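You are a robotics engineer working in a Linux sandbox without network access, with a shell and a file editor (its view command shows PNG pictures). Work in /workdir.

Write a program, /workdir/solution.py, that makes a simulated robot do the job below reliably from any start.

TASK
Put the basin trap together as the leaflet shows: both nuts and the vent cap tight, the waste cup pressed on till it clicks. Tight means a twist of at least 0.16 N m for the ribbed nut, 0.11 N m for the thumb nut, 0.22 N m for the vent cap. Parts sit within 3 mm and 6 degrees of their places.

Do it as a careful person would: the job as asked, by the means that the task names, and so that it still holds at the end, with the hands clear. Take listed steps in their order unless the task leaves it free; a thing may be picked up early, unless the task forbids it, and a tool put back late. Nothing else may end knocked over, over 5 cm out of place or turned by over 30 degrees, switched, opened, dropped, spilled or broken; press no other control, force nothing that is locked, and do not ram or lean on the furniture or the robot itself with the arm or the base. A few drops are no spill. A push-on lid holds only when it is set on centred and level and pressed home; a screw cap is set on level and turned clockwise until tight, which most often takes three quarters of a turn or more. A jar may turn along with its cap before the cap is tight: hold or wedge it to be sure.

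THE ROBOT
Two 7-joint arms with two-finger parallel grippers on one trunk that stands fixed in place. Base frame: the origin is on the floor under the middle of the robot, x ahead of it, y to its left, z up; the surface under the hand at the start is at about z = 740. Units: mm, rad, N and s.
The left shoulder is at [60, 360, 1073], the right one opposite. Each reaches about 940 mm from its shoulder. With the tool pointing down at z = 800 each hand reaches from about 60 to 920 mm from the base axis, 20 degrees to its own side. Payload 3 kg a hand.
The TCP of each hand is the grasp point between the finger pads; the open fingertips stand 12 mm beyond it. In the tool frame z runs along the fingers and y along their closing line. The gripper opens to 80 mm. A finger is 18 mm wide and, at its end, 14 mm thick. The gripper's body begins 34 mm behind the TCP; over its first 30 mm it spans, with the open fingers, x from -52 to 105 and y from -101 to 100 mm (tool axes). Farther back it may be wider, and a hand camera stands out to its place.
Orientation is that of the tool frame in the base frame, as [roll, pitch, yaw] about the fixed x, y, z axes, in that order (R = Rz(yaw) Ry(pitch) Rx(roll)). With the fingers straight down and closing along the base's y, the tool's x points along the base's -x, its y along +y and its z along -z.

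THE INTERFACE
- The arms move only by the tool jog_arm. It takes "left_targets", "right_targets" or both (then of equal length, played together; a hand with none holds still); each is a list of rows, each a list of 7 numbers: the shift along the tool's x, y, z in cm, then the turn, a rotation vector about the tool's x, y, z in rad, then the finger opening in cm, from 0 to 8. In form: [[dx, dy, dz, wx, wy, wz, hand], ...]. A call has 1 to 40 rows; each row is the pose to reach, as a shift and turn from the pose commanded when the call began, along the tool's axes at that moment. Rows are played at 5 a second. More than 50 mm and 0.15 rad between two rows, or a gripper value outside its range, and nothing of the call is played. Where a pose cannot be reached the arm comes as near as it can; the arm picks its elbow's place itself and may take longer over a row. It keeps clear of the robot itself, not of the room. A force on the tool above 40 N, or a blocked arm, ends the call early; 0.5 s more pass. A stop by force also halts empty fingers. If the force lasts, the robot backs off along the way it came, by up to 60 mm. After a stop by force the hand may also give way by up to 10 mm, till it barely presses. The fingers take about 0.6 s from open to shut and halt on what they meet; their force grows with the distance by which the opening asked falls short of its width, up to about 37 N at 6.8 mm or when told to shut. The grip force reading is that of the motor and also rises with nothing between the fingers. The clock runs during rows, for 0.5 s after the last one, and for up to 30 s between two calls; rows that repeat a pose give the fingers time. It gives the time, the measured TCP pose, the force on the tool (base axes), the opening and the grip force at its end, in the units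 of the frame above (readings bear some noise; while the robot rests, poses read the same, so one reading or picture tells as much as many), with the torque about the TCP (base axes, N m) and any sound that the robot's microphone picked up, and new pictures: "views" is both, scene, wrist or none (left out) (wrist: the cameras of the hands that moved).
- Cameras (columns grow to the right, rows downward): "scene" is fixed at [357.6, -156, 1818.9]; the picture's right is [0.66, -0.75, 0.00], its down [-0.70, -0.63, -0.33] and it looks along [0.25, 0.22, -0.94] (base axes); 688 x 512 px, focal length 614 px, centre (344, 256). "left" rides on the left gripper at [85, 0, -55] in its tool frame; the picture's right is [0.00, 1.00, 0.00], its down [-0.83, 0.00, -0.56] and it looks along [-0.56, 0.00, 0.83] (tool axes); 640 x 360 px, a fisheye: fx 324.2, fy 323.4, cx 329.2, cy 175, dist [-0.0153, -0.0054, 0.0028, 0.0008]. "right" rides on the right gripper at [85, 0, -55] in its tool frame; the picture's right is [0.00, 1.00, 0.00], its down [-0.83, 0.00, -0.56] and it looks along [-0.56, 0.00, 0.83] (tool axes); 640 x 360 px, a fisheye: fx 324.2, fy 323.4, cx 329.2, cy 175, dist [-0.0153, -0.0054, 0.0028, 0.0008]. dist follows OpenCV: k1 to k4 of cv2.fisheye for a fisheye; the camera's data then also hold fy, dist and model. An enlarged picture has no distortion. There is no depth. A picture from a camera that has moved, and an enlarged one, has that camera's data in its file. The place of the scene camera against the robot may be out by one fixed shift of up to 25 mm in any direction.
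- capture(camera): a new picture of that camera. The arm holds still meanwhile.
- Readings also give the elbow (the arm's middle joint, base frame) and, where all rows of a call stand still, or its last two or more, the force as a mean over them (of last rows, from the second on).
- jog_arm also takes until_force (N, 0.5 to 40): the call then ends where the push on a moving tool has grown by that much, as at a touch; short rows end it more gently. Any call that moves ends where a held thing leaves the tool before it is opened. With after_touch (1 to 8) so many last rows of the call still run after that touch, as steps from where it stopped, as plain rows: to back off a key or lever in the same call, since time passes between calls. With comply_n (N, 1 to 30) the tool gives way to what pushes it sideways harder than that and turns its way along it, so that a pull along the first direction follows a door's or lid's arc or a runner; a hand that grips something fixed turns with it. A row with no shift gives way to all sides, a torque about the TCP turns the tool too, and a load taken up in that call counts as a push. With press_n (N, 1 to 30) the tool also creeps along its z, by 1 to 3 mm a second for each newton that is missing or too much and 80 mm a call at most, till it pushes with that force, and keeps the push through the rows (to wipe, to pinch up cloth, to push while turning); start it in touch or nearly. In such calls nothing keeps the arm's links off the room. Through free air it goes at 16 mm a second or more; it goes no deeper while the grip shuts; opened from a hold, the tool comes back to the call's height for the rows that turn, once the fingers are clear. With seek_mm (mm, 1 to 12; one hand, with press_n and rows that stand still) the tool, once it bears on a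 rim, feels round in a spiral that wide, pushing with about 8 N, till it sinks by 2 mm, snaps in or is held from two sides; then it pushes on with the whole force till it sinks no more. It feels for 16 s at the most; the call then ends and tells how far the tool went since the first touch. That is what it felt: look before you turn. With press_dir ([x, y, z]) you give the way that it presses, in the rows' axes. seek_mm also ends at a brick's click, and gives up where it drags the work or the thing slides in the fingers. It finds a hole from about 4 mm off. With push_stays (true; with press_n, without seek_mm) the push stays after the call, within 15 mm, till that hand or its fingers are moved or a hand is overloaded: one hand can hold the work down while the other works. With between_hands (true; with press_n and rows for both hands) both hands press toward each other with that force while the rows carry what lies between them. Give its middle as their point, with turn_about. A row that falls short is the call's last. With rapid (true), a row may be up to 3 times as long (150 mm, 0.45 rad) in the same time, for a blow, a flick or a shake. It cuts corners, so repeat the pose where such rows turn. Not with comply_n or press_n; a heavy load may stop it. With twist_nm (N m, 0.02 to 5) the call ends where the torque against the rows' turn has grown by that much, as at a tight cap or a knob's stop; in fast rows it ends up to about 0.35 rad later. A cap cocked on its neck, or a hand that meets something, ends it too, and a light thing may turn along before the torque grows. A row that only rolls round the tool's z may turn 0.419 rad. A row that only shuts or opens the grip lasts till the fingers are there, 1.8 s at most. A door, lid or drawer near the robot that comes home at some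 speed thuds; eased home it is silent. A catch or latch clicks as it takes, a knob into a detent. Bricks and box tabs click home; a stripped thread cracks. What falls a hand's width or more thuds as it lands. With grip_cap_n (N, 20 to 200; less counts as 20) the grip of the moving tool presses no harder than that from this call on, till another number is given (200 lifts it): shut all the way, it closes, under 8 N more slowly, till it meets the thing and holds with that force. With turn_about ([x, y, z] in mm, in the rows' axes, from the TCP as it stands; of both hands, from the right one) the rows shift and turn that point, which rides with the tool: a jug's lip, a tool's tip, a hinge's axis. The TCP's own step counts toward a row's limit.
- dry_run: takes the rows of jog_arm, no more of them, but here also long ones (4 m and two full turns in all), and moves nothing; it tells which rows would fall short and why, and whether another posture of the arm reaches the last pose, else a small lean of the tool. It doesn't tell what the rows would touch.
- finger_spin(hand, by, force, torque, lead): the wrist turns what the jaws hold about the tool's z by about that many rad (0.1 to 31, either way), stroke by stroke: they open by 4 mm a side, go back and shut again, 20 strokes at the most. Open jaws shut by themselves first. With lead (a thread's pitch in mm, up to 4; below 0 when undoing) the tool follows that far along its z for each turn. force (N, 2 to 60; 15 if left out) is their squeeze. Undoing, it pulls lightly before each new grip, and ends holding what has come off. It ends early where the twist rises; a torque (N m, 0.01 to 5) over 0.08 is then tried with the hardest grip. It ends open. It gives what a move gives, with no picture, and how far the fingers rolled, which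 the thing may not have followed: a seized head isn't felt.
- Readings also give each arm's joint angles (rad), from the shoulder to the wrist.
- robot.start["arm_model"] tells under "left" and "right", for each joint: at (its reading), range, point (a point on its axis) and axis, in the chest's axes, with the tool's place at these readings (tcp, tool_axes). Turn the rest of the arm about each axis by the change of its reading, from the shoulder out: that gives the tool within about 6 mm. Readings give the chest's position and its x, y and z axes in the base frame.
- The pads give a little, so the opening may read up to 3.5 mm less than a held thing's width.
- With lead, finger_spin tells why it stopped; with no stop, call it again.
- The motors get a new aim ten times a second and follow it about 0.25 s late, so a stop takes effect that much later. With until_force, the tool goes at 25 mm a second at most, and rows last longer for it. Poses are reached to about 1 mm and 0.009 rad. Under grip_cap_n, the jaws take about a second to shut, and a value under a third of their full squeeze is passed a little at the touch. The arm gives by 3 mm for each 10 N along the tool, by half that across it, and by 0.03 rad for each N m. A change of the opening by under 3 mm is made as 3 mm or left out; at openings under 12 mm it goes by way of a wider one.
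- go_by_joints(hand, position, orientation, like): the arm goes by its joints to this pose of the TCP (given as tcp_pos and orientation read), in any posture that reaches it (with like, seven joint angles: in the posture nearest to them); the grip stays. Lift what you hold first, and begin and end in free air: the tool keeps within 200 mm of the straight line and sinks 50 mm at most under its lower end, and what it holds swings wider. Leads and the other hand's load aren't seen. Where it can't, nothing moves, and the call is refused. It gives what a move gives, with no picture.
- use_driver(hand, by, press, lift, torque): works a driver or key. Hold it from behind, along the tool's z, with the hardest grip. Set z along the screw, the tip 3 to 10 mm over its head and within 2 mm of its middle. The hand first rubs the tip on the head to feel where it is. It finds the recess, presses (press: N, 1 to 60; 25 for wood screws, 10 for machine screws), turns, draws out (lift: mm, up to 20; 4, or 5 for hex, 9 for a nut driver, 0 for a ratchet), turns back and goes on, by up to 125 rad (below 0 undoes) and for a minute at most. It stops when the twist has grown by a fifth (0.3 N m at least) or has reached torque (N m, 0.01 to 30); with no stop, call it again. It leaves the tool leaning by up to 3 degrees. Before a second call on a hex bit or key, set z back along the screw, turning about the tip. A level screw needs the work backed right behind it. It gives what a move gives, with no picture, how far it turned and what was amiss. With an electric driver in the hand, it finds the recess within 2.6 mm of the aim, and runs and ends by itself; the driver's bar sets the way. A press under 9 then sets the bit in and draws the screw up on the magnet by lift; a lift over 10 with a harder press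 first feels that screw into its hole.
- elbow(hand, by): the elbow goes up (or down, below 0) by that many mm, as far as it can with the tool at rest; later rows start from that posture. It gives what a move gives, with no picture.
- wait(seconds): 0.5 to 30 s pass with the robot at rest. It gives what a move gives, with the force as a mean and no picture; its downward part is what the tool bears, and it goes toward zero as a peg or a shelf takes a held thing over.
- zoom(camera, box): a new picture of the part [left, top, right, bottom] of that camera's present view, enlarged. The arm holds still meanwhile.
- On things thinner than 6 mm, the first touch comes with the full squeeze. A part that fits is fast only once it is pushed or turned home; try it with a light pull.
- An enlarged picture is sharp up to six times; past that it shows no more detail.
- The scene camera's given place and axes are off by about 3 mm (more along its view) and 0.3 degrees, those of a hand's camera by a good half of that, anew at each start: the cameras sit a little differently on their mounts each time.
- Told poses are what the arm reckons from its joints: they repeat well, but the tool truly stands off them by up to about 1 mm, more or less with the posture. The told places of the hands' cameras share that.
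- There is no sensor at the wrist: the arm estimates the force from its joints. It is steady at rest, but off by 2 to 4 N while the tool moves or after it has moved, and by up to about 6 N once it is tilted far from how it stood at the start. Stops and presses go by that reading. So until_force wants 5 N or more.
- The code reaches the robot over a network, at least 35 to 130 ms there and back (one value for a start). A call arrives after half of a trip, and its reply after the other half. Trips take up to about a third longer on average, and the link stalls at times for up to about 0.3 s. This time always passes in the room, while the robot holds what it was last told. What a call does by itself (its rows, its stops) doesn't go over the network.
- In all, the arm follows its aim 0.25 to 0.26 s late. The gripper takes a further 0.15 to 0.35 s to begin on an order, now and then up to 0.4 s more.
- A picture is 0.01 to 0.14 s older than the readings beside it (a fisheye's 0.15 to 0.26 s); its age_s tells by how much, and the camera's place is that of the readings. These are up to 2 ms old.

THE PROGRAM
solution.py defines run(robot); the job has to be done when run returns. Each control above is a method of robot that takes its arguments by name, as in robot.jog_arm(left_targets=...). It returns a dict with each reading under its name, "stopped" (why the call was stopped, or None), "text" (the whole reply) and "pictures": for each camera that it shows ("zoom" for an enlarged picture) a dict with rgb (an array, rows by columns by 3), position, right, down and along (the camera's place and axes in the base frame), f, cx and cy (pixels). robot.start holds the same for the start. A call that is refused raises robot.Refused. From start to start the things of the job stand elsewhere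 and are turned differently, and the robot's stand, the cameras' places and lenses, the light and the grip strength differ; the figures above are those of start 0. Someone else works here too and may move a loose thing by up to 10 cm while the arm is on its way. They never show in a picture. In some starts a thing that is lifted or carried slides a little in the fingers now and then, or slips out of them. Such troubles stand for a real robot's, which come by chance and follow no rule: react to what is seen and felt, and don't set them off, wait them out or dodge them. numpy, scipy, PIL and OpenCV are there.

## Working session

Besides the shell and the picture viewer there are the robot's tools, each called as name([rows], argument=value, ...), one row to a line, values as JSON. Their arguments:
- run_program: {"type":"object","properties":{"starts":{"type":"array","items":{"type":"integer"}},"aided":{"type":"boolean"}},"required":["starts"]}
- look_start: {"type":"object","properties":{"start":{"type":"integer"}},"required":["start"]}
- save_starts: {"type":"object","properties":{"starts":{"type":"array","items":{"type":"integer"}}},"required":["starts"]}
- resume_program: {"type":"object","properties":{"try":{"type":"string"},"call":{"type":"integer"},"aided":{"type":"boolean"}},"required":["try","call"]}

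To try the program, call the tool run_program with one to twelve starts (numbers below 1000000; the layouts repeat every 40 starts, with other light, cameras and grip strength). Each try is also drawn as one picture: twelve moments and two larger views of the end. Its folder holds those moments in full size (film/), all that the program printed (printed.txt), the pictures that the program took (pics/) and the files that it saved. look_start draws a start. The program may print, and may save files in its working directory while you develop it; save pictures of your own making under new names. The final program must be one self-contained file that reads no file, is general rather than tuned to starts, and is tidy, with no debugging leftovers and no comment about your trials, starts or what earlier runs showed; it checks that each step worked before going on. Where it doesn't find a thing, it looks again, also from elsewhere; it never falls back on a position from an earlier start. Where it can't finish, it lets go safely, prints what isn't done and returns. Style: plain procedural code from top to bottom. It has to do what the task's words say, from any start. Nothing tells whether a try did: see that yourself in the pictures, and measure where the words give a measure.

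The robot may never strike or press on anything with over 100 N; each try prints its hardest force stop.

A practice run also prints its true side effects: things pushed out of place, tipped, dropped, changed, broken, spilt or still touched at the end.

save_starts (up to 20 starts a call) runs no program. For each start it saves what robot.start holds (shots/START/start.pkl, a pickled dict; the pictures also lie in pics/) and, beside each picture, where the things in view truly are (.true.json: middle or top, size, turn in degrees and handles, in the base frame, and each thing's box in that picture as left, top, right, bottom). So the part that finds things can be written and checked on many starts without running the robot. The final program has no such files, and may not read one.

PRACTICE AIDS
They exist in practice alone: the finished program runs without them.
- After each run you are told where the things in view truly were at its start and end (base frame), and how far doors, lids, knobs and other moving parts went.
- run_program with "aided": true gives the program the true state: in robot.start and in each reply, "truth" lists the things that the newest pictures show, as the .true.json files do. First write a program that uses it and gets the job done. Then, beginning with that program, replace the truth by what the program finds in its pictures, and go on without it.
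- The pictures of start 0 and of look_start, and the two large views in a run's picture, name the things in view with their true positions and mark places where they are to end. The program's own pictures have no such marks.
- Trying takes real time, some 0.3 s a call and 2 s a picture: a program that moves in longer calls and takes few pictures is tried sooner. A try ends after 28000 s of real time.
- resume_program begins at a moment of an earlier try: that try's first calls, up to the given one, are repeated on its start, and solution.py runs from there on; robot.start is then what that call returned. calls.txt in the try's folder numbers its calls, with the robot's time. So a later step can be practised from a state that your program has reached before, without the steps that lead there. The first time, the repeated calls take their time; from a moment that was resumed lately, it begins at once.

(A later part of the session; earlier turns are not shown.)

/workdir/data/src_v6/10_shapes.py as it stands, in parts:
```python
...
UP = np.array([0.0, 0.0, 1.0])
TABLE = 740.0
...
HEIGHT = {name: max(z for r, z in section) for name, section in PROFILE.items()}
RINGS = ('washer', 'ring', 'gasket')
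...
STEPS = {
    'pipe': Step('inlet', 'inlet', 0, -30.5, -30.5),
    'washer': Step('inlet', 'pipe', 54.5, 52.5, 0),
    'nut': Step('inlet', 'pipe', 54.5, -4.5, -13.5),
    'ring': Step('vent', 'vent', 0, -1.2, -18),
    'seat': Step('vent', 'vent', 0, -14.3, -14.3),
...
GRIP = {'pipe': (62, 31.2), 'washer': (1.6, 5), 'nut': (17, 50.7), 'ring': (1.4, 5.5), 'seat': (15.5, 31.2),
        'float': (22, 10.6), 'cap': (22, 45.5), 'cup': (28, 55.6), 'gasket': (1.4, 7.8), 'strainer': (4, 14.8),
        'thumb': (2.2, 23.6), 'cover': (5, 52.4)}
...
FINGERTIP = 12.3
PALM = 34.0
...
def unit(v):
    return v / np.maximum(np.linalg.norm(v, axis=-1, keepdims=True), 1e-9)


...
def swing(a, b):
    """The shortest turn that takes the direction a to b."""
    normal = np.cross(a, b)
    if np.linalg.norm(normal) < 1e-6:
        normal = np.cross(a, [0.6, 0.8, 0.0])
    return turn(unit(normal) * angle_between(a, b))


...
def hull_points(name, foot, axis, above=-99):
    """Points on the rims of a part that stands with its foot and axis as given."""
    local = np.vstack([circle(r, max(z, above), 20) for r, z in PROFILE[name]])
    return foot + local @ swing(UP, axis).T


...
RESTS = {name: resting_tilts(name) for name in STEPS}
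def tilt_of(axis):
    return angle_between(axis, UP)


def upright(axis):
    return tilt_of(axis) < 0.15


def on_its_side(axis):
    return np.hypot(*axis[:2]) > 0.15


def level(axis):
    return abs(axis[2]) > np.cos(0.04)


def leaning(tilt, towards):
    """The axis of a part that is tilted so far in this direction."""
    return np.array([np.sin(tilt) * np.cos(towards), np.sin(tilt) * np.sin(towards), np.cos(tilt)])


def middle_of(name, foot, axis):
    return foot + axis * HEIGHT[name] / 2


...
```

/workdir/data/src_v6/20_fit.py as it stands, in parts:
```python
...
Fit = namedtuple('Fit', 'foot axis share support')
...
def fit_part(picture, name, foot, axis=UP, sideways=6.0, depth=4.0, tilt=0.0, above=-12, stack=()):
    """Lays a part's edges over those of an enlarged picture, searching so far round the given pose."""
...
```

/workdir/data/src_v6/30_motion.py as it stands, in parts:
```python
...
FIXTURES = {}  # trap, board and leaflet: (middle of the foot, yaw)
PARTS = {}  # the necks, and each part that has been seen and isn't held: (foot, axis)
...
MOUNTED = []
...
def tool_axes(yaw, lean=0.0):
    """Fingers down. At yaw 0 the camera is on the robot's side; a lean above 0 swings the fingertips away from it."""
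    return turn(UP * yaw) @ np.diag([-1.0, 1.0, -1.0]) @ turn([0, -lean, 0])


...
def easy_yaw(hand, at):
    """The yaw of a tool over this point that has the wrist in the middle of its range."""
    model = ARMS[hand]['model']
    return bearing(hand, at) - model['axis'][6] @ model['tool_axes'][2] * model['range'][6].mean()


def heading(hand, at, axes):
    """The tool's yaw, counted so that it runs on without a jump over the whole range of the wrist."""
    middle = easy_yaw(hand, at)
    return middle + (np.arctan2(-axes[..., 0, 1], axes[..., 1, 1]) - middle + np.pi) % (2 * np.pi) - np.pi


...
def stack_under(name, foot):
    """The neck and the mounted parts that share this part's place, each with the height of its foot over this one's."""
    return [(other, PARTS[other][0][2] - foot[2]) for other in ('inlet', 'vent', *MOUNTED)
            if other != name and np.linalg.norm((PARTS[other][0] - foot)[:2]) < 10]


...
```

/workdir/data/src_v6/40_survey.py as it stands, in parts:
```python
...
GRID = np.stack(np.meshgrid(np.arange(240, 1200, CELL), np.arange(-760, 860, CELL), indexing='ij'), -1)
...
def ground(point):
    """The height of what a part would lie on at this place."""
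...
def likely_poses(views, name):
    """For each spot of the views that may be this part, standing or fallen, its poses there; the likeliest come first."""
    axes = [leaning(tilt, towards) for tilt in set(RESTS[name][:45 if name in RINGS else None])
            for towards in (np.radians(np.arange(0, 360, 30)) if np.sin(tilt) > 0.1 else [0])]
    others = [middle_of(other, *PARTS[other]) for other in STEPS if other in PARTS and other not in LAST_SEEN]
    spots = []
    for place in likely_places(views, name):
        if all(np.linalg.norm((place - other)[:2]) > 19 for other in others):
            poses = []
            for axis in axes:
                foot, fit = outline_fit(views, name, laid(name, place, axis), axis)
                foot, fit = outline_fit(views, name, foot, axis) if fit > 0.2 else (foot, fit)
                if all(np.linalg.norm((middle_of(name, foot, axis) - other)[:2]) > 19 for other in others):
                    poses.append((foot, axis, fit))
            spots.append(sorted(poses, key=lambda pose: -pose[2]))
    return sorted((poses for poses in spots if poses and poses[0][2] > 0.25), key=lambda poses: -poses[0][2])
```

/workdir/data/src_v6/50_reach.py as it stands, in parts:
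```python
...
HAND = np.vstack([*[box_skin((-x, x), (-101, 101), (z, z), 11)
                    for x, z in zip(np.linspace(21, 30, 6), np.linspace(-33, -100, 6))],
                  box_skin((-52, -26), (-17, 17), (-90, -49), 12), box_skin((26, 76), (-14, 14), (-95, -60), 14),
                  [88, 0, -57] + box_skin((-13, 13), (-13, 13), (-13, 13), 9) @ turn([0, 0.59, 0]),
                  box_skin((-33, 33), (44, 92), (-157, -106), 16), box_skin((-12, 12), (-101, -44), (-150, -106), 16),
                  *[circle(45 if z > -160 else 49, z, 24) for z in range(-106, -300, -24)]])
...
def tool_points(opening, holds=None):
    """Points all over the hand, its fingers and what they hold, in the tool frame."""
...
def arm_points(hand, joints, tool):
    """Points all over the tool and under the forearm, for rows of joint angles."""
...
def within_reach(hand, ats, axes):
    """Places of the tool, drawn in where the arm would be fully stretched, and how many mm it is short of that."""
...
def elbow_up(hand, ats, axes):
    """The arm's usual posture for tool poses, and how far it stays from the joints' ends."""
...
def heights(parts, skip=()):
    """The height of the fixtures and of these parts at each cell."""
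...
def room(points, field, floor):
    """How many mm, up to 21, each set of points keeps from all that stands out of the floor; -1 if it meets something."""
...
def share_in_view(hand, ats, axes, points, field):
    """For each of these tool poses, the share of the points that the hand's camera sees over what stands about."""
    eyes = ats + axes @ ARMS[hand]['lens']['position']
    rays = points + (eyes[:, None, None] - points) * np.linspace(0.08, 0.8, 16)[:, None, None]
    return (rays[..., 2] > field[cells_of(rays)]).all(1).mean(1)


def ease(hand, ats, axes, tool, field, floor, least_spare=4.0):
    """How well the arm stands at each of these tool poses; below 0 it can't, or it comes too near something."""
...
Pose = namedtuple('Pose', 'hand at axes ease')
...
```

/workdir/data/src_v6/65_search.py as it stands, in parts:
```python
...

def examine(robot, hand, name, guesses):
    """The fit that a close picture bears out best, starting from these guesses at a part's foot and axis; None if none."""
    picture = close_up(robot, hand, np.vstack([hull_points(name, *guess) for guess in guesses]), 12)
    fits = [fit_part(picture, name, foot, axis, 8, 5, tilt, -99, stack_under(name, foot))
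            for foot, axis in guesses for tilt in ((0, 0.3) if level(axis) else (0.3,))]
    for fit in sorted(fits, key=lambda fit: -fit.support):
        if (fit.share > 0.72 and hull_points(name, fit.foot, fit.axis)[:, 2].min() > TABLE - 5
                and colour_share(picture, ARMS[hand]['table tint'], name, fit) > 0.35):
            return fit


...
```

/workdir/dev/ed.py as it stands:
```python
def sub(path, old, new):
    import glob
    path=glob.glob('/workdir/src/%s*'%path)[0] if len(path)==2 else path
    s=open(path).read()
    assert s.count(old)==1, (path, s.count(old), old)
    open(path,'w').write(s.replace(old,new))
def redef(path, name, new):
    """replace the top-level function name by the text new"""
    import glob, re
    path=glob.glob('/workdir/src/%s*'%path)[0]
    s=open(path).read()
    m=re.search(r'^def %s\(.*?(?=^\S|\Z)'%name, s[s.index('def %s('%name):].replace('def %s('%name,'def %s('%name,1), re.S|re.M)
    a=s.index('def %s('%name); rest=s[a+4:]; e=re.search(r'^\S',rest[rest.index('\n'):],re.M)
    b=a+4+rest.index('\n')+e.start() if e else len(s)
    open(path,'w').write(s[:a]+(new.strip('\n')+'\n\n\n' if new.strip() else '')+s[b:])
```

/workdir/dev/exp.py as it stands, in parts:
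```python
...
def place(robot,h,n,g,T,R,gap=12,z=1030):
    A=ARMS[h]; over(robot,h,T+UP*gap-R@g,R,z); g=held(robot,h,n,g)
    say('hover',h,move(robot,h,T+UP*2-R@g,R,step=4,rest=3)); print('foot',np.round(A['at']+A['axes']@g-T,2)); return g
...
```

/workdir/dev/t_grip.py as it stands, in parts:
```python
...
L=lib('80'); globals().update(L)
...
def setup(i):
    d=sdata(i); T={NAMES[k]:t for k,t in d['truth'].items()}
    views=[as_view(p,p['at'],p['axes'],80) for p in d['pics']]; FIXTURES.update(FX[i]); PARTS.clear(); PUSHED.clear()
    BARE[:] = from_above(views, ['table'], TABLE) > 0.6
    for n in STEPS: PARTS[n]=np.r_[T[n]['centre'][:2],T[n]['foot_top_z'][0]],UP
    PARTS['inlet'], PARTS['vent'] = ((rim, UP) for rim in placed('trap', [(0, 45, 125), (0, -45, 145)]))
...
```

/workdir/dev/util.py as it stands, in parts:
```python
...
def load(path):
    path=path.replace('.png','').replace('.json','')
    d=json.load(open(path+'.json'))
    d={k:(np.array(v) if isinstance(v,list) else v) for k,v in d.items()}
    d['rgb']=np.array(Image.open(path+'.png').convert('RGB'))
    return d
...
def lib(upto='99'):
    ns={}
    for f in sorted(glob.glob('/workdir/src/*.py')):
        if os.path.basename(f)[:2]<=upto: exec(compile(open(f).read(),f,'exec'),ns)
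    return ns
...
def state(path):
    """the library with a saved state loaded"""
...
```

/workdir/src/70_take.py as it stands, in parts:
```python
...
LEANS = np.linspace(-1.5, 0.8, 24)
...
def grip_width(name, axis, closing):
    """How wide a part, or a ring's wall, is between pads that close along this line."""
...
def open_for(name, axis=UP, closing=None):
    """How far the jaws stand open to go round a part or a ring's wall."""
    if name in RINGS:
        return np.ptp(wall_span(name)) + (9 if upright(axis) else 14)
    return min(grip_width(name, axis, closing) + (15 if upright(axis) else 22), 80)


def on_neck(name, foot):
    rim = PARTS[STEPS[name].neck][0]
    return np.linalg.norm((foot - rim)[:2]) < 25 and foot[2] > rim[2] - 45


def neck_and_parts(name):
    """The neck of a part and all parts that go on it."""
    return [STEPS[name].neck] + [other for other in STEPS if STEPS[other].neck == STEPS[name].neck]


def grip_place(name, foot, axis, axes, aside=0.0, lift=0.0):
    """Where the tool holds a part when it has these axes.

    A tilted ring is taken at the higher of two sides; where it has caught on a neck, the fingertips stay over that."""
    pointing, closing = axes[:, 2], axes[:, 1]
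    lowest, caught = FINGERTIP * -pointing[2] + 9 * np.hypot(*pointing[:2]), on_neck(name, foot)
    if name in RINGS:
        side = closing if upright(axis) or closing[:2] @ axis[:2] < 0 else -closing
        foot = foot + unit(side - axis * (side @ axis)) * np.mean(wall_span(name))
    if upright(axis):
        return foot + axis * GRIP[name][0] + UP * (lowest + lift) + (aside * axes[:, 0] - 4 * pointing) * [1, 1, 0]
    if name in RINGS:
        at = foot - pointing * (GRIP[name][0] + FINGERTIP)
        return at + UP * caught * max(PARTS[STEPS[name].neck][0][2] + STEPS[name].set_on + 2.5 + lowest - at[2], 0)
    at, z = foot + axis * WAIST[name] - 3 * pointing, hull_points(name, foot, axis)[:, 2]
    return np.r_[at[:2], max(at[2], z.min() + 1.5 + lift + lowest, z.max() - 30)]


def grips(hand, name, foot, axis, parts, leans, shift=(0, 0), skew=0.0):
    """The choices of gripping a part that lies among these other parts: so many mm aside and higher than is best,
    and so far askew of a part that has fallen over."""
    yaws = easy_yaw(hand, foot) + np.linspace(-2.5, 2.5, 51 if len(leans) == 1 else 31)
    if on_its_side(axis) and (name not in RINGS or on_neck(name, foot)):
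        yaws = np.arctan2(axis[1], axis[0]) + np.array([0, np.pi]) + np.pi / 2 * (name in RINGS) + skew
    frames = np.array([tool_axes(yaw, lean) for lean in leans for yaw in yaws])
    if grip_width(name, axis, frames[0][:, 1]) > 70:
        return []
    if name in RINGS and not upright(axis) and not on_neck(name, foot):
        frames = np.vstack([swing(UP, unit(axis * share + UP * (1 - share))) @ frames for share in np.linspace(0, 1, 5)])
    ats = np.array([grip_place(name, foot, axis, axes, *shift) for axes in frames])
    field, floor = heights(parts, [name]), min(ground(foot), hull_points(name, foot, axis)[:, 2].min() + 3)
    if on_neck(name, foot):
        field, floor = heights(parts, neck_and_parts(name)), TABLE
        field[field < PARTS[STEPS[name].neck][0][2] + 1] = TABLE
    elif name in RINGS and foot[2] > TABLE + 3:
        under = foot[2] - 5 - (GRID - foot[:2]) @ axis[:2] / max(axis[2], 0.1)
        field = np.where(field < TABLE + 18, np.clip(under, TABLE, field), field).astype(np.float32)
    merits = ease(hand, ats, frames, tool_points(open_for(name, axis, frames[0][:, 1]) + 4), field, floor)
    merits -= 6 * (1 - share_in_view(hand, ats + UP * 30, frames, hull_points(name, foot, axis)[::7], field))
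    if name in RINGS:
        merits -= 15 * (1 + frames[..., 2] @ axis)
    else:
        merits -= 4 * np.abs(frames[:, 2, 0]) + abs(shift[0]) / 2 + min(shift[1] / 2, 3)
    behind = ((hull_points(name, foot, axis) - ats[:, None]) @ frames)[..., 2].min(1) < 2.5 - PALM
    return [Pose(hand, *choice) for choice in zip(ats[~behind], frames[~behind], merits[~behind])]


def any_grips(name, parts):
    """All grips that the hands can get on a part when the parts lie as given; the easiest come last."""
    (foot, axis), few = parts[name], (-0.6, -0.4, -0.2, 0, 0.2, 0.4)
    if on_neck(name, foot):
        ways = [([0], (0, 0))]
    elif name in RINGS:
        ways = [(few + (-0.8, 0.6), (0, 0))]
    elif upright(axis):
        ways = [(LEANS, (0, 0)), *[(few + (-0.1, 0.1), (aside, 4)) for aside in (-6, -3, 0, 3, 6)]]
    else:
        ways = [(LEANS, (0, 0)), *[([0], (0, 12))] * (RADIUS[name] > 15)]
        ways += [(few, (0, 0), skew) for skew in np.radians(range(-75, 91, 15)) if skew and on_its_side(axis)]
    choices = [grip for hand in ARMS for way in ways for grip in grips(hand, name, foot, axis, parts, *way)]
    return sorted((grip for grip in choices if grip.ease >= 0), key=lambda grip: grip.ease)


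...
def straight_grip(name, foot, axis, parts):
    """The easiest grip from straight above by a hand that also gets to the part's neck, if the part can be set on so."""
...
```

View /workdir/pics/m1.png

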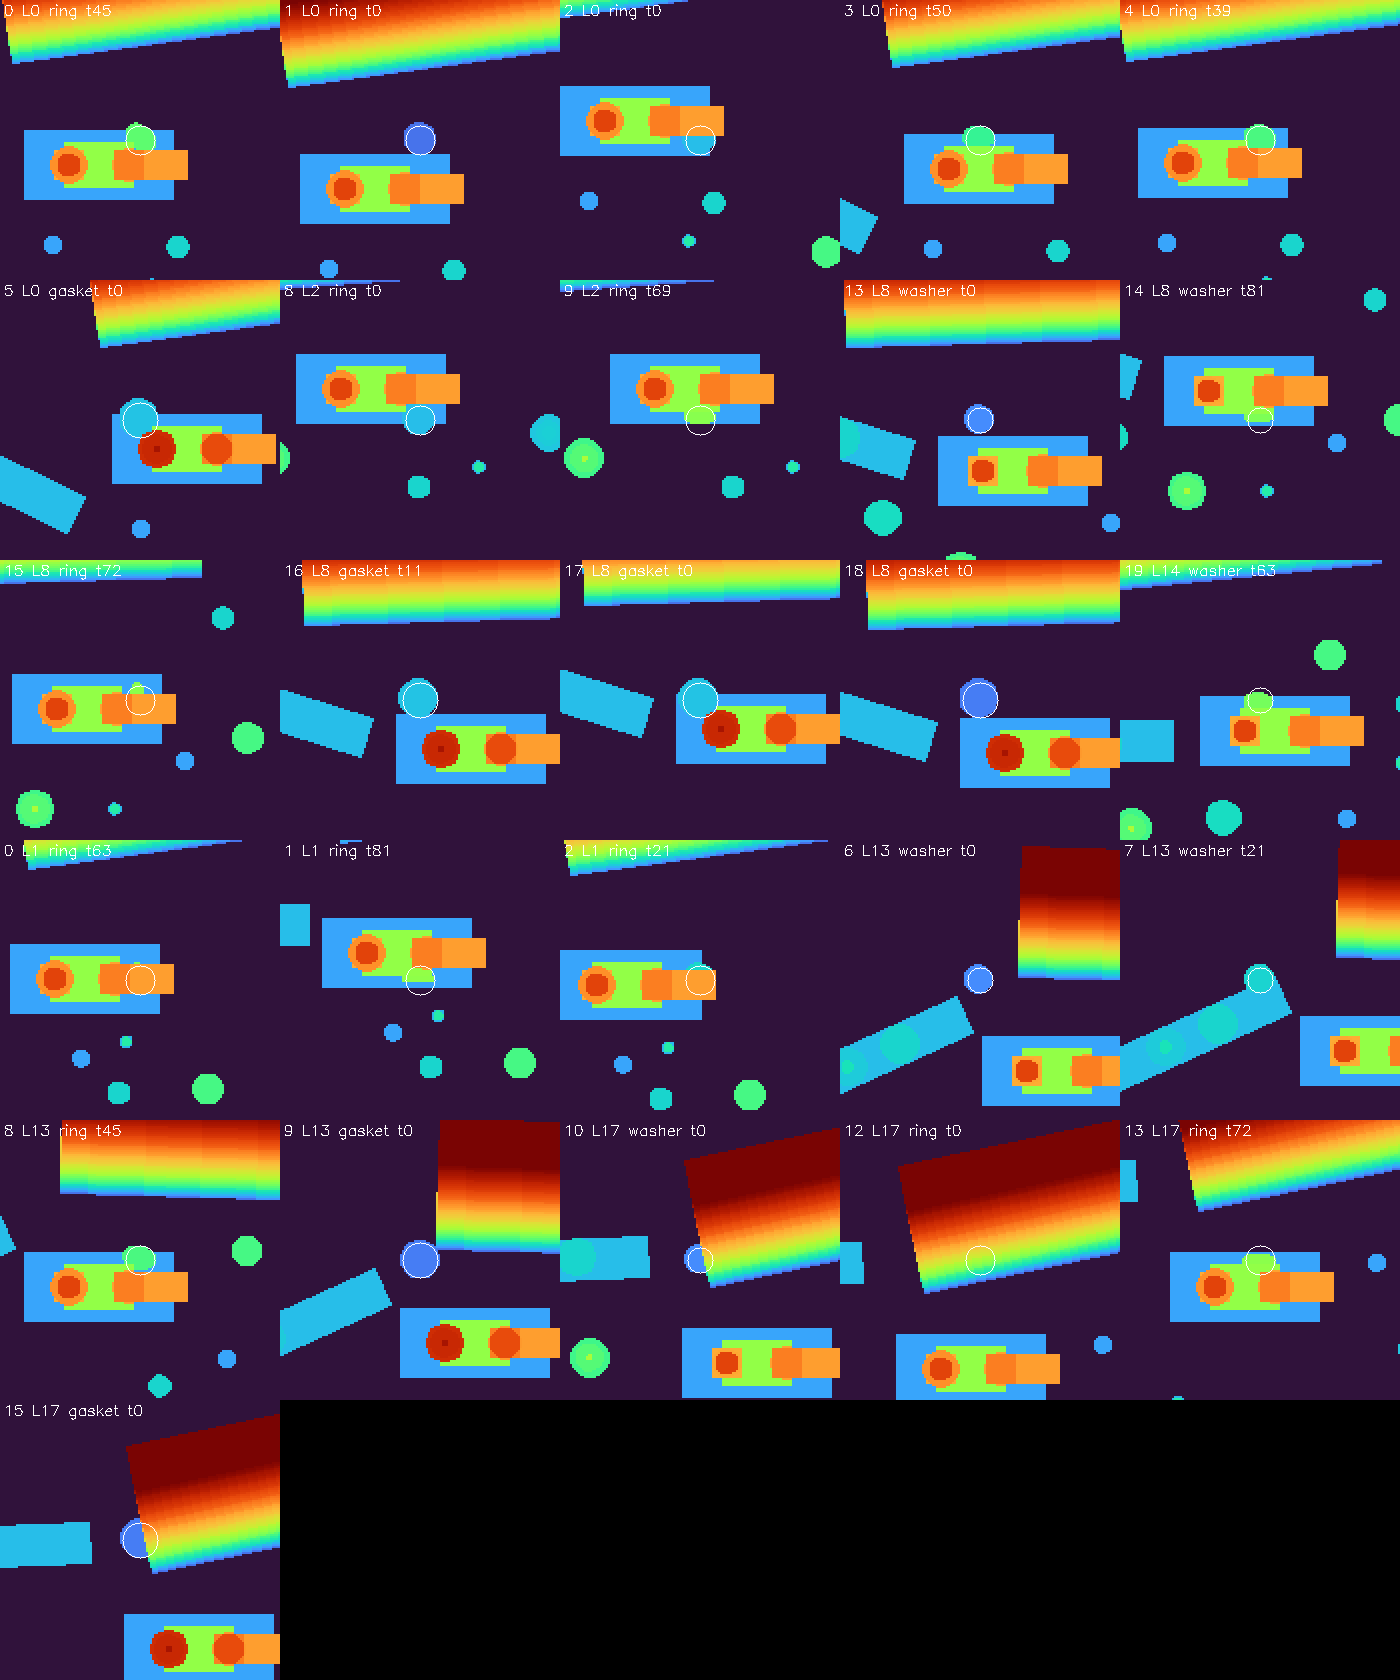

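```bash
cd /workdir; cat > /tmp/a.py <<'E'
import sys; sys.path.insert(0,'dev')
from t_rmc import *
F=pickle.load(open('data/rfails_%s.pkl'%sys.argv[1],'rb'))
_ease=ease
def dbg(hand, ats, axes, tool, field, floor, least_spare=4.0):
    (joints, leeway), spare = elbow_up(hand, ats, axes), within_reach(hand, ats, axes)[1]
    pts=arm_points(hand, joints, tool); nh=len(HAND)
    kh=room(pts[:,:nh],field,floor); kf=room(pts[:,nh:len(tool)],field,floor); ka=room(pts[:,len(tool):],field,floor)
    twist = np.abs(heading(hand, ats, axes) - easy_yaw(hand, ats))
    C=np.array([kh>=3,kf>=3,ka>=3,spare>4,leeway>.03,twist<2.55]); names='hand finger arm spare lee twist'.split()
    print('  ',hand,len(ats),' only failing:',{names[j]:int(((~C).sum(0)==1)[~C[j]].sum()) for j in range(6)})
    for k in np.flatnonzero((~C).sum(0)==1)[::7][:6]: print('       ',ats[k],'z',axes[k][:,2],'x',axes[k][:,0],kh[k],kf[k],ka[k],round(spare[k]),round(leeway[k],2),round(twist[k],2))
    return _ease(hand, ats, axes, tool, field, floor, least_spare)
for k in sys.argv[2:]:
    cur,P,FXs,M,i=pickle.loads(F[int(k)]); L['ease']=_ease; setup(i)
    PARTS.clear(); PARTS.update(P); FIXTURES.update(FXs); MOUNTED[:]=M
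    print(k,cur,PARTS[cur],FIXTURES['trap'][0]); L['ease']=dbg
    any_grips(cur,PARTS)
E
python3 /tmp/a.py a 13 1 8 18 3 19 9
```

```text
13 washer (array([768.22,  22.94, 740.  ]), array([0., 0., 1.])) [690. -28. 740.]
   left 248  only failing: {'hand': 22, 'finger': 4, 'arm': 1, 'spare': 0, 'lee': 0, 'twist': 0}
        [767.35   5.27 756.83] z [ 0.56  0.04 -0.83] x [0.82 0.06 0.56] -1.0 9.0 3.0 77 0.61 1.81
        [769.6    5.45 753.9 ] z [ 0.  0. -1.] x [1.   0.08 0.  ] 3.0 15.0 -1.0 5 0.39 1.81
        [764.86  40.22 756.43] z [ 0.39  0.04 -0.92] x [-0.92 -0.1  -0.39] -1.0 6.0 21.0 78 0.68 1.32
        [778.23  37.52 756.83] z [ 0.42 -0.38 -0.83] x [-0.62  0.55 -0.56] -1.0 9.0 21.0 88 0.63 0.48
   right 248  only failing: {'hand': 11, 'finger': 0, 'arm': 0, 'spare': 0, 'lee': 0, 'twist': 0}
        [762.63   6.16 756.83] z [ 0.55 -0.11 -0.83] x [ 0.81 -0.16  0.56] -1.0 3.0 6.0 71 0.6 1.68
        [773.65   6.01 756.63] z [ 0.64  0.33 -0.7 ] x [0.62 0.32 0.72] -1.0 6.0 9.0 82 0.32 2.36
1 ring (array([765.61,   3.91, 740.  ]), array([0., 0., 1.])) [690.  71. 740.]
   left 248  only failing: {'hand': 22, 'finger': 0, 'arm': 0, 'spare': 0, 'lee': 0, 'twist': 0}
        [761.13 -15.78 756.63] z [ 0.56 -0.06 -0.83] x [ 0.82 -0.09  0.56] -1.0 3.0 9.0 78 0.61 1.98
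        [777.7  -12.18 756.23] z [ 0.29  0.26 -0.92] x [0.69 0.61 0.39] -1.0 9.0 6.0 11 0.41 1.16
        [760.53 -15.71 756.43] z [ 0.71 -0.08 -0.7 ] x [ 0.69 -0.08  0.72] -1.0 3.0 15.0 87 0.46 1.98
        [761.74  23.73 756.63] z [ 0.56  0.05 -0.83] x [-0.82 -0.07 -0.56] -1.0 3.0 6.0 91 0.64 1.31
   right 248  only failing: {'hand': 38, 'finger': 0, 'arm': 0, 'spare': 0, 'lee': 0, 'twist': 0}
        [762.41 -16.03 756.63] z [ 0.56 -0.03 -0.83] x [ 0.82 -0.04  0.56] -1.0 6.0 21.0 88 0.64 1.85
        [766.46 -16.2  756.23] z [ 0.39  0.05 -0.92] x [0.91 0.11 0.39] -1.0 9.0 9.0 72 0.66 2.02
        [770.52 -15.56 755.24] z [ 0.19  0.06 -0.98] x [0.94 0.28 0.2 ] -1.0 9.0 15.0 43 0.6 2.19
        [774.39 -14.13 753.7 ] z [ 0.  0. -1.] x [0.9  0.44 0.  ] -1.0 9.0 21.0 5 0.38 2.36
        [772.09  22.97 756.23] z [ 0.36 -0.15 -0.92] x [-0.85  0.36 -0.39] -1.0 9.0 3.0 29 0.51 1.68
        [768.15  23.95 756.63] z [ 0.55 -0.13 -0.83] x [-0.8   0.2  -0.56] -1.0 6.0 15.0 55 0.56 1.52
8 ring (array([493.12, -98.74, 752.  ]), array([0., 0., 1.])) [537. -28. 740.]
   left 248  only failing: {'hand': 35, 'finger': 0, 'arm': 0, 'spare': 0, 'lee': 0, 'twist': 0}
        [ 477.25 -111.24  768.63] z [ 0.4  -0.4  -0.83] x [ 0.58 -0.59  0.56] -1.0 3.0 21.0 243 0.2 2.3
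        [ 480.12 -114.1   768.23] z [ 0.32 -0.23 -0.92] x [ 0.75 -0.54  0.39] -1.0 3.0 21.0 223 0.53 2.14
        [ 489.83 -118.55  767.24] z [ 0.2  -0.02 -0.98] x [ 0.97 -0.12  0.2 ] -1.0 3.0 21.0 181 0.93 1.64
        [484.56 -80.57 767.24] z [ 0.18  0.08 -0.98] x [-0.9  -0.38 -0.2 ] -1.0 6.0 21.0 198 0.61 1.99
        [478.52 -84.88 768.23] z [ 0.29  0.26 -0.92] x [-0.68 -0.62 -0.39] -1.0 6.0 21.0 182 0.06 2.34
   right 248  only failing: {'hand': 43, 'finger': 0, 'arm': 0, 'spare': 0, 'lee': 0, 'twist': 0}
        [ 479.22 -113.39  768.63] z [ 0.45 -0.34 -0.83] x [ 0.66 -0.5   0.56] -1.0 3.0 21.0 328 0.67 1.18
        [ 485.44 -117.35  768.23] z [ 0.37 -0.12 -0.92] x [ 0.88 -0.28  0.39] -1.0 6.0 21.0 342 0.52 1.52
        [489.89 -78.93 765.7 ] z [ 0.  0. -1.] x [-0.99 -0.16  0.  ] -1.0 3.0 21.0 282 0.72 1.2
        [482.89 -81.45 767.24] z [ 0.17  0.09 -0.98] x [-0.86 -0.47 -0.2 ] -1.0 6.0 21.0 321 0.58 0.87
        [479.56 -83.86 768.23] z [ 0.31  0.24 -0.92] x [-0.73 -0.57 -0.39] -1.0 9.0 21.0 348 0.25 0.71
        [ 478.73 -113.02  768.43] z [ 0.57 -0.43 -0.7 ] x [ 0.56 -0.42  0.72] -1.0 6.0 21.0 324 0.69 1.18
18 gasket (array([772.43,  56.4 , 740.  ]), array([0., 0., 1.])) [690. -28. 740.]
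   left 248  only failing: {'hand': 26, 'finger': 3, 'arm': 6, 'spare': 0, 'lee': 0, 'twist': 0}
        [765.18  33.62 756.63] z [ 0.55 -0.12 -0.83] x [ 0.81 -0.17  0.56] -1.0 3.0 21.0 99 0.57 2.14
        [779.16  33.57 753.7 ] z [ 0.  0. -1.] x [0.96 0.28 0.  ] 3.0 15.0 -1.0 9 0.42 1.64
        [775.35  80.08 756.23] z [ 0.38 -0.07 -0.92] x [-0.9   0.17 -0.39] -1.0 15.0 21.0 91 0.72 0.97
        [776.4   32.76 756.43] z [ 0.69  0.2  -0.7 ] x [0.67 0.2  0.72] -1.0 9.0 9.0 82 0.53 1.64
        [782.33  78.16 756.63] z [ 0.49 -0.28 -0.83] x [-0.72  0.41 -0.56] -1.0 15.0 21.0 101 0.54 0.64
   right 248  only failing: {'hand': 6, 'finger': 0, 'arm': 0, 'spare': 0, 'lee': 0, 'twist': 0}
        [765.79  33.36 756.43] z [ 0.71 -0.11 -0.7 ] x [ 0.69 -0.11  0.72] -1.0 3.0 9.0 65 0.49 1.69
3 ring (array([734.95,  72.15, 756.96]), array([0.78, 0.  , 0.63])) [690.  71. 740.]
   left 1240  only failing: {'hand': 0, 'finger': 0, 'arm': 0, 'spare': 0, 'lee': 0, 'twist': 0}
   right 1240  only failing: {'hand': 0, 'finger': 0, 'arm': 0, 'spare': 0, 'lee': 0, 'twist': 0}
19 washer (array([688.78,  -2.78, 769.47]), array([-0.89,  0.  ,  0.45])) [642. -28. 740.]
   left 1240  only failing: {'hand': 9, 'finger': 2, 'arm': 0, 'spare': 0, 'lee': 5, 'twist': 0}
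        [691.63 -20.25 783.27] z [-0.2  -0.   -0.98] x [-0.98 -0.02  0.2 ] 0.0 3.0 21.0 30 0.63 1.35
        [697.56 -14.16 786.59] z [-0.43 -0.36 -0.83] x [-0.76 -0.35  0.54] 3.0 -1.0 21.0 13 0.48 1.83
        [675.19 -20.5  768.07] z [0.99 0.01 0.13] x [ 0.13 -0.02 -0.99] 9.0 21.0 21.0 139 -1.0 1.35
   right 1240  only failing: {'hand': 7, 'finger': 1, 'arm': 0, 'spare': 0, 'lee': 10, 'twist': 0}
        [691.65  14.67 783.31] z [-0.2   0.01 -0.98] x [-0.98  0.03  0.2 ] -1.0 3.0 21.0 33 0.64 1.35
        [689.52  14.71 783.44] z [-0.05  0.   -1.  ] x [ 1.   -0.01 -0.05] -1.0 3.0 21.0 61 0.75 1.81
        [679.52  16.32 776.57] z [ 0.96 -0.29  0.06] x [ 0.18  0.42 -0.89] 15.0 21.0 21.0 119 -1.0 1.59
9 ring (array([493.12, -49.95, 772.82]), array([0.93, 0.  , 0.36])) [537. -28. 740.]
   left 1240  only failing: {'hand': 0, 'finger': 7, 'arm': 0, 'spare': 0, 'lee': 0, 'twist': 0}
        [487.51 -30.56 786.27] z [ 0.39  0.05 -0.92] x [-0.91 -0.11 -0.39] 3.0 -1.0 21.0 261 0.59 1.65
   right 1240  only failing: {'hand': 0, 'finger': 4, 'arm': 0, 'spare': 0, 'lee': 0, 'twist': 0}
        [487.61 -30.28 785.93] z [ 0.39  0.03 -0.92] x [-0.92 -0.07 -0.39] 3.0 -1.0 21.0 310 0.5 1.37
```

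```bash
cd /workdir; cat > /tmp/b.py <<'E'
import sys; sys.path.insert(0,'dev')
import util, numpy as np
L=util.state('050_start294/state_172.pkl'); globals().update(L)
print(FIXTURES, MOUNTED)
for n,p in PARTS.items(): print(n,p[0],end=' ')
ax=leaning(np.radians(54),0); PARTS['ring']=np.array([688.,-23.5,760.3])-ax*2.5,ax
_ease=ease
def dbg(hand, ats, axes, tool, field, floor, least_spare=4.0):
    (joints, leeway), spare = elbow_up(hand, ats, axes), within_reach(hand, ats, axes)[1]
    pts=arm_points(hand, joints, tool); nh=len(HAND)
    kh=room(pts[:,:nh],field,floor); kf=room(pts[:,nh:len(tool)],field,floor); ka=room(pts[:,len(tool):],field,floor)
    twist = np.abs(heading(hand, ats, axes) - easy_yaw(hand, ats))
    C=np.array([kh>=3,kf>=3,ka>=3,spare>4,leeway>.03,twist<2.55]); names='hand finger arm spare lee twist'.split()
    print('  ',hand,len(ats),'ok',C.all(0).sum(),' only failing:',{names[j]:int(((~C).sum(0)==1)[~C[j]].sum()) for j in range(6)})
    for k in np.flatnonzero((~C).sum(0)<=1)[:16]: print('       ',ats[k],'z',axes[k][:,2],'x',axes[k][:,0],kh[k],kf[k],ka[k],round(spare[k]),round(leeway[k],2),round(twist[k],2))
    return _ease(hand, ats, axes, tool, field, floor, least_spare)
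L['ease']=dbg
print(len(any_grips('ring',PARTS)))
L=util.state('050_start288/state_298.pkl'); globals().update(L)
print(straight_grip('gasket',*PARTS['gasket'],PARTS), len(any_grips('gasket',PARTS)))
E
python3 /tmp/b.py
```

```text
{'trap': (array([640.6 , -30.34, 740.  ]), np.float64(0.004196480993304092)), 'board': (array([624., 272., 740.]), np.float64(0.0)), 'leaflet': (array([969.,  29., 740.]), np.float64(0.10471975511965978))} ['pipe', 'washer', 'nut']
seat [ 684. -226.  740.] float [ 596. -218.  740.] cap [ 761. -108.  740.] cup [499. 189. 740.] gasket [627. 233. 757.] strainer [627. 319. 757.] thumb [ 513. -134.  740.] cover [ 524. -251.  740.] inlet [640.41  14.36 865.  ] vent [640.79 -75.04 885.  ] pipe [639.73  14.73 834.5 ] washer [639.83  14.58 865.  ] nut [640.39  14.53 851.5 ] ring [687.84 -24.44 756.31]    left 1240 ok 0  only failing: {'hand': 0, 'finger': 1, 'arm': 0, 'spare': 0, 'lee': 0, 'twist': 0}
        [688.39 -41.71 774.74] z [-0.34 -0.11 -0.93] x [ 0.93 -0.16 -0.32] 3.0 -1.0 21.0 4 0.42 1.9
   right 1240 ok 0  only failing: {'hand': 0, 'finger': 2, 'arm': 0, 'spare': 0, 'lee': 0, 'twist': 0}
        [690.14 -43.26 773.87] z [-0.45  0.   -0.89] x [ 0.87 -0.19 -0.45] 3.0 -1.0 21.0 5 0.43 1.72
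        [688.37 -41.68 774.78] z [-0.34 -0.11 -0.93] x [ 0.93 -0.16 -0.32] 3.0 -1.0 21.0 20 0.57 1.77
0
Pose(hand='left', at=array([704.07, 142.34, 770.33]), axes=array([[-0.42,  0.85,  0.32],
       [ 0.91,  0.41,  0.11],
       [-0.04,  0.34, -0.94]]), ease=np.float64(29.187772827520423)) 267
```

```bash
cd /workdir; cat > /tmp/e.py <<'E'
import sys; sys.path.insert(0,'dev')
from ed import *
sub('70',"""        at = foot - pointing * (GRIP[name][0] + FINGERTIP)
""","""        at = foot - pointing * (GRIP[name][0] + FINGERTIP) + aside * axes[:, 0]
""")
redef('70','grips','''
def grips(hand, name, foot, axis, parts, leans, shift=(0, 0), skew=None):
    """The choices of gripping a part that lies among these other parts: so many mm aside and higher than is best;
    from all round, or so far askew of the way in which the part is tilted."""
    yaws, caught = easy_yaw(hand, foot) + np.linspace(-2.5, 2.5, 51 if len(leans) == 1 else 31), on_neck(name, foot)
    if on_its_side(axis) and (name not in RINGS or caught or skew):
        yaws = np.arctan2(axis[1], axis[0]) + np.array([0, np.pi]) + (skew or np.pi / 2 * (name in RINGS))
    frames = np.array([tool_axes(yaw, lean) for lean in leans for yaw in yaws])
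    if grip_width(name, axis, frames[0][:, 1]) > 70:
        return []
    if name in RINGS and not (upright(axis) or caught or skew):
        frames = np.vstack([swing(UP, unit(axis * share + UP * (1 - share))) @ frames for share in np.linspace(0, 1, 5)])
    ats = np.array([grip_place(name, foot, axis, axes, *shift) for axes in frames])
    field, floor = heights(parts, [name]), min(ground(foot), hull_points(name, foot, axis)[:, 2].min() + 3)
    if caught:
        field, floor = heights(parts, neck_and_parts(name)), TABLE
        field[field < PARTS[STEPS[name].neck][0][2] + 1] = TABLE
    elif name in RINGS and foot[2] > TABLE + 3:
        under_it = foot[2] - 5 - (GRID - foot[:2]) @ axis[:2] / max(axis[2], 0.1)
        field = np.where(field < TABLE + 18, np.clip(np.float32(under_it), TABLE, field), field)
    merits = ease(hand, ats, frames, tool_points(open_for(name, axis, frames[0][:, 1]) + 4), field, floor)
    merits -= 6 * (1 - share_in_view(hand, ats + UP * 30, frames, hull_points(name, foot, axis)[::7], field))
    merits -= abs(shift[0]) / 2 + min(shift[1] / 2, 3)
    merits -= 15 * (1 + frames[..., 2] @ axis) if name in RINGS else 4 * np.abs(frames[:, 2, 0])
    behind = ((hull_points(name, foot, axis) - ats[:, None]) @ frames)[..., 2].min(1) < 2.5 - PALM
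    return [Pose(hand, *choice) for choice in zip(ats[~behind], frames[~behind], merits[~behind])]
''')
sub('70',"""        ways = [(few + (-0.8, 0.6), (0, 0))]
""","""        ways = [(few + (-0.8, 0.6), (0, 0))]
        ways += [(LEANS, (aside, 0), skew) for aside in (-6, 0, 6) for skew in (-0.02, 0.02) if tilt_of(axis) > 0.5]
""")
sub('70',"shift=(0, 0), skew=None","shift=(0, 0), skew=0.0")
E
python3 /tmp/e.py; python3 /tmp/b.py | grep -v "^   *\[" ; export OMP_NUM_THREADS=1; (timeout 500 python3 dev/t_rf.py a 0 3 4 9 14 15 19 > /tmp/r1.txt 2>&1 &  timeout 500 python3 dev/t_rf.py b 0 1 3 4 5 8 13 > /tmp/r2.txt 2>&1; wait); cat /tmp/r1.txt /tmp/r2.txt
```

```text
{'trap': (array([640.6 , -30.34, 740.  ]), np.float64(0.004196480993304092)), 'board': (array([624., 272., 740.]), np.float64(0.0)), 'leaflet': (array([969.,  29., 740.]), np.float64(0.10471975511965978))} ['pipe', 'washer', 'nut']
seat [ 684. -226.  740.] float [ 596. -218.  740.] cap [ 761. -108.  740.] cup [499. 189. 740.] gasket [627. 233. 757.] strainer [627. 319. 757.] thumb [ 513. -134.  740.] cover [ 524. -251.  740.] inlet [640.41  14.36 865.  ] vent [640.79 -75.04 885.  ] pipe [639.73  14.73 834.5 ] washer [639.83  14.58 865.  ] nut [640.39  14.53 851.5 ] ring [687.84 -24.44 756.31]    left 1240 ok 0  only failing: {'hand': 0, 'finger': 1, 'arm': 0, 'spare': 0, 'lee': 0, 'twist': 0}
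   left 48 ok 0  only failing: {'hand': 2, 'finger': 0, 'arm': 0, 'spare': 0, 'lee': 0, 'twist': 0}
   left 48 ok 0  only failing: {'hand': 4, 'finger': 0, 'arm': 0, 'spare': 0, 'lee': 0, 'twist': 0}
   left 48 ok 0  only failing: {'hand': 0, 'finger': 0, 'arm': 0, 'spare': 0, 'lee': 0, 'twist': 0}
   left 48 ok 0  only failing: {'hand': 0, 'finger': 0, 'arm': 0, 'spare': 0, 'lee': 0, 'twist': 0}
   left 48 ok 0  only failing: {'hand': 2, 'finger': 0, 'arm': 0, 'spare': 0, 'lee': 0, 'twist': 0}
   left 48 ok 0  only failing: {'hand': 4, 'finger': 0, 'arm': 0, 'spare': 0, 'lee': 0, 'twist': 0}
   right 1240 ok 0  only failing: {'hand': 0, 'finger': 2, 'arm': 0, 'spare': 0, 'lee': 0, 'twist': 0}
   right 48 ok 0  only failing: {'hand': 5, 'finger': 0, 'arm': 0, 'spare': 0, 'lee': 0, 'twist': 0}
   right 48 ok 0  only failing: {'hand': 4, 'finger': 0, 'arm': 0, 'spare': 0, 'lee': 0, 'twist': 0}
   right 48 ok 0  only failing: {'hand': 0, 'finger': 0, 'arm': 0, 'spare': 0, 'lee': 0, 'twist': 0}
   right 48 ok 0  only failing: {'hand': 0, 'finger': 0, 'arm': 0, 'spare': 0, 'lee': 0, 'twist': 0}
   right 48 ok 1  only failing: {'hand': 4, 'finger': 0, 'arm': 0, 'spare': 0, 'lee': 0, 'twist': 0}
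   right 48 ok 0  only failing: {'hand': 4, 'finger': 0, 'arm': 0, 'spare': 0, 'lee': 0, 'twist': 0}
1
Pose(hand='left', at=array([704.07, 142.34, 770.33]), axes=array([[-0.42,  0.85,  0.32],
0 L 0 ring FAIL 1 [730.  10. 767.] trap [ 40. -61.  27.] tilt 45 [push]  5s
3 L 0 ring FAIL 1 [735.  72. 757.] trap [45.  1. 17.] tilt 50 [push]  5s
4 L 0 ring FAIL 1 [725.   1. 764.] trap [ 35. -70.  24.] tilt 39 [push]  5s
9 L 2 ring OK 1 [493. -50. 773.] trap [-44. -22.  33.] tilt 69 [bring ring left lean -0.10 -> [390.  20.] 20]  6s
14 L 8 washer FAIL 1 [648. -58. 772.] trap [-42. -30.  32.] tilt 81 [push]  13s
15 L 8 ring FAIL 1 [ 706. -106.  773.] trap [ 16. -78.  33.] tilt 72 [push]  9s
19 L 14 washer FAIL 1 [689.  -3. 769.] trap [47. 25. 29.] tilt 63 [push]  10s
0 L 1 ring FAIL 1 [ 592. -159.  772.] trap [  1. -80.  32.] tilt 63 [push]  9s
1 L 1 ring FAIL 1 [ 551. -111.  774.] trap [-40. -32.  34.] tilt 81 [push]  17s
3 L 5 washer OK 1 [640. 123. 751.] trap [49.  4. 11.] tilt 32 [push]  5s
4 L 5 ring OK 2 [640.  69. 753.] trap [ 49. -50.  13.] tilt 36 [bring float left lean -0.20 -> [450.  20.] 0] [bring ring left lean 0.62 -> [420. 200.] 2]  13s
5 L 5 ring OK 1 [544. 111. 755.] trap [-47.  -8.  15.] tilt 45 [bring ring left lean 0.50 -> [420.  50.] 4]  6s
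8 L 13 ring FAIL 1 [780. -88. 762.] trap [ 42. -60.  22.] tilt 45 [push]  5s
13 L 17 ring OK 2 [630. -49. 773.] trap [ 42. -21.  33.] tilt 72 [push] [bring ring left lean 0.30 -> [ 450. -100.] 51]  8s
```

```bash
cd /workdir; cat > /tmp/e.py <<'E'
import sys; sys.path.insert(0,'dev')
from ed import *
sub('65',"""            for foot, axis in guesses for tilt in ((0, 0.3) if level(axis) else (0.3,))]
""","""            for foot, axis in guesses for tilt in ((0, 0.3) if level(axis) else (0.3,))]
    if name in RINGS:
        fits += [fit_part(picture, name, foot, axis, 5, 12, 0.2, -99, stack_under(name, foot))
                 for foot, axis in look_alikes(name, max(fits, key=lambda fit: fit.support), picture['position'])]
""")
sub('65','''def examine(robot''','''def look_alikes(name, fit, eye):
    """The two poses of a ring that show much the same outline from one place."""
    middle = middle_of(name, fit.foot, fit.axis)
    sight = unit(eye - middle)
    return [(middle - axis * HEIGHT[name] / 2, axis) for axis in (fit.axis, 2 * sight * (sight @ fit.axis) - fit.axis)]


def examine(robot''')
sub('40',"set(RESTS[name][:45 if name in RINGS else None])","((0, 0.5, 1) if name in RINGS else set(RESTS[name]))")
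E
python3 /tmp/e.py; grep -n "view_\|== search" runs/050_start294/log.txt | head; cat > dev/t_ring_see.py <<'E'
"""replay ring 'examine' pictures of saved runs with the look-alike pass"""
import sys,pickle,glob,time; sys.path.insert(0,'dev')
import util,cv2,numpy as np
L=util.lib(); globals().update(L); np.set_printoptions(suppress=True,precision=1,linewidth=200)
for d in sys.argv[1:]:
  for run in sorted(glob.glob('runs/'+d)):
    groups={}
    for f in sorted(glob.glob(run+'/fit_*.pkl')):
        if f.split('_')[-1][:-4] not in RINGS: continue
        x=pickle.load(open(f,'rb'))
        if x['who']=='examine' and x['foot'][2]<800 and x['true']: groups.setdefault(tuple(x['pic']['position'].round(2)),[]).append(x)
    for g in list(groups.values())[:5]:
        x=g[0]; p=x['pic']; p['rgb']=cv2.imdecode(p['rgb'],1); p['hidden']=cv2.imdecode(p['hidden'],0); n=x['name']
        best=max((Fit(*y['out']) for y in g),key=lambda f:f.support); t=time.time()
        new=[fit_part(p,n,f,a,5,12,0.2,-99) for f,a in look_alikes(n,best,p['position'])]
        s=lambda f:'%s t%d %.2f/%d'%(middle_of(n,f.foot,f.axis)-x['true']['centre'],np.degrees(tilt_of(f.axis)),f.share,f.support)
        print(run[5:],n,'true tilt',x['true']['tilt'],'| old',s(best),'| same',s(new[0]),'| mirror',s(new[1]),'%.1fs'%(time.time()-t),flush=True)
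E
python3 dev/t_ring_see.py '050*' '034*' '036*' '047*' '043*' '042*'
```

```text
93:[128 t375] == search ring
141:[172 t486] == search ring
152:[208 t576] == search ring
165:[245 t671] == search ring
183:[290 t777] == search ring
198:[330 t876] == search ring
212:[369 t975] == search ring
050_start288 gasket true tilt 20 | old [ 0.4  0.7 -1.4] t19 0.84/57 | same [-0.3  0.2 -0.8] t20 0.97/96 | mirror [-0.7 -3.  -2.7] t63 0.68/7 0.9s
050_start288 gasket true tilt 20 | old [ 1.6  1.2 -3. ] t21 0.69/13 | same [-0.3  0.1 -0.8] t20 0.98/97 | mirror [-0.5 -2.9 -2.8] t63 0.67/1 0.9s
050_start288 gasket true tilt 20 | old [ 0.3  0.8 -1.5] t19 0.84/58 | same [-0.4  0.2 -0.8] t20 0.98/97 | mirror [-0.8 -2.9 -2.6] t64 0.68/5 1.1s
050_start288 gasket true tilt 20 | old [ 0.3  0.7 -1.3] t20 0.90/73 | same [-0.2  0.3 -0.8] t20 0.98/98 | mirror [-0.7 -2.8 -2.6] t64 0.67/2 1.0s
050_start288 gasket true tilt 20 | old [ 0.2  0.6 -1.4] t20 0.91/75 | same [-0.3  0.2 -0.8] t20 0.97/95 | mirror [-0.7 -2.8 -2.9] t64 0.69/4 0.9s
050_start294 ring true tilt 126 | old [ -3.7  -0.9 -12.6] t11 0.47/-16 | same [-1.  -1.1 -1. ] t8 0.66/-1 | mirror [ 0.9 -1.  -0.9] t53 0.99/58 0.6s
050_start294 ring true tilt 126 | old [-0.9 -1.4 -1.5] t16 0.64/-4 | same [-1.  -1.4 -1.5] t16 0.65/-2 | mirror [ 0.9 -1.2 -1.2] t53 0.99/72 0.6s
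050_start294 ring true tilt 126 | old [-0.6 -1.6 -1. ] t11 0.72/-1 | same [-0.5 -1.6 -0.9] t12 0.77/2 | mirror [ 1.2 -1.5 -1. ] t53 0.99/69 0.6s
050_start294 ring true tilt 126 | old [-0.6 -2.1 -1. ] t11 0.65/-1 | same [-0.5 -2.2 -0.5] t13 0.71/-3 | mirror [ 1.3 -2.  -0.6] t53 0.99/70 0.7s
050_start294 ring true tilt 126 | old [-1.  -1.2 -0.8] t11 0.66/0 | same [-1.  -1.2 -0.8] t11 0.67/0 | mirror [ 0.9 -1.1 -0.4] t53 0.99/68 0.7s
036_start40 ring true tilt 22 | old [-0.6 -0.  -0.4] t22 0.99/90 | same [-0.6 -0.  -0.4] t22 0.99/90 | mirror [-0.2  1.2 -0.8] t37 0.94/36 0.8s
036_start40 washer true tilt 180 | old [-0.9  0.  -0.5] t0 0.95/80 | same [-0.9  0.  -0.5] t0 0.95/79 | mirror [-2.2  1.5 -2.4] t76 0.69/1 0.7s
036_start40 gasket true tilt 15 | old [-0.6 -0.3  0.6] t15 0.93/85 | same [-0.6 -0.3  0.6] t15 0.99/98 | mirror [-0.6 -0.3  0.6] t15 0.98/91 0.8s
047_start280 washer true tilt 0 | old [-0.4 -1.1 -0.9] t0 0.94/76 | same [-0.4 -1.2 -1. ] t0 0.94/76 | mirror [-1.3  0.5 -2.7] t76 0.65/-2 0.7s
047_start284 washer true tilt 0 | old [ 1.4 -0.2 -0.8] t0 0.99/84 | same [ 1.4 -0.3 -0.9] t0 0.99/83 | mirror [ 1.4 -0.3 -0.7] t36 0.72/8 0.7s
042_start122 gasket true tilt 0 | old [ 0.5  0.9 -0.2] t0 0.99/97 | same [ 0.5  0.9 -0.1] t0 0.99/96 | mirror [-1.1  3.5 -3. ] t72 0.63/-12 0.8s
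```

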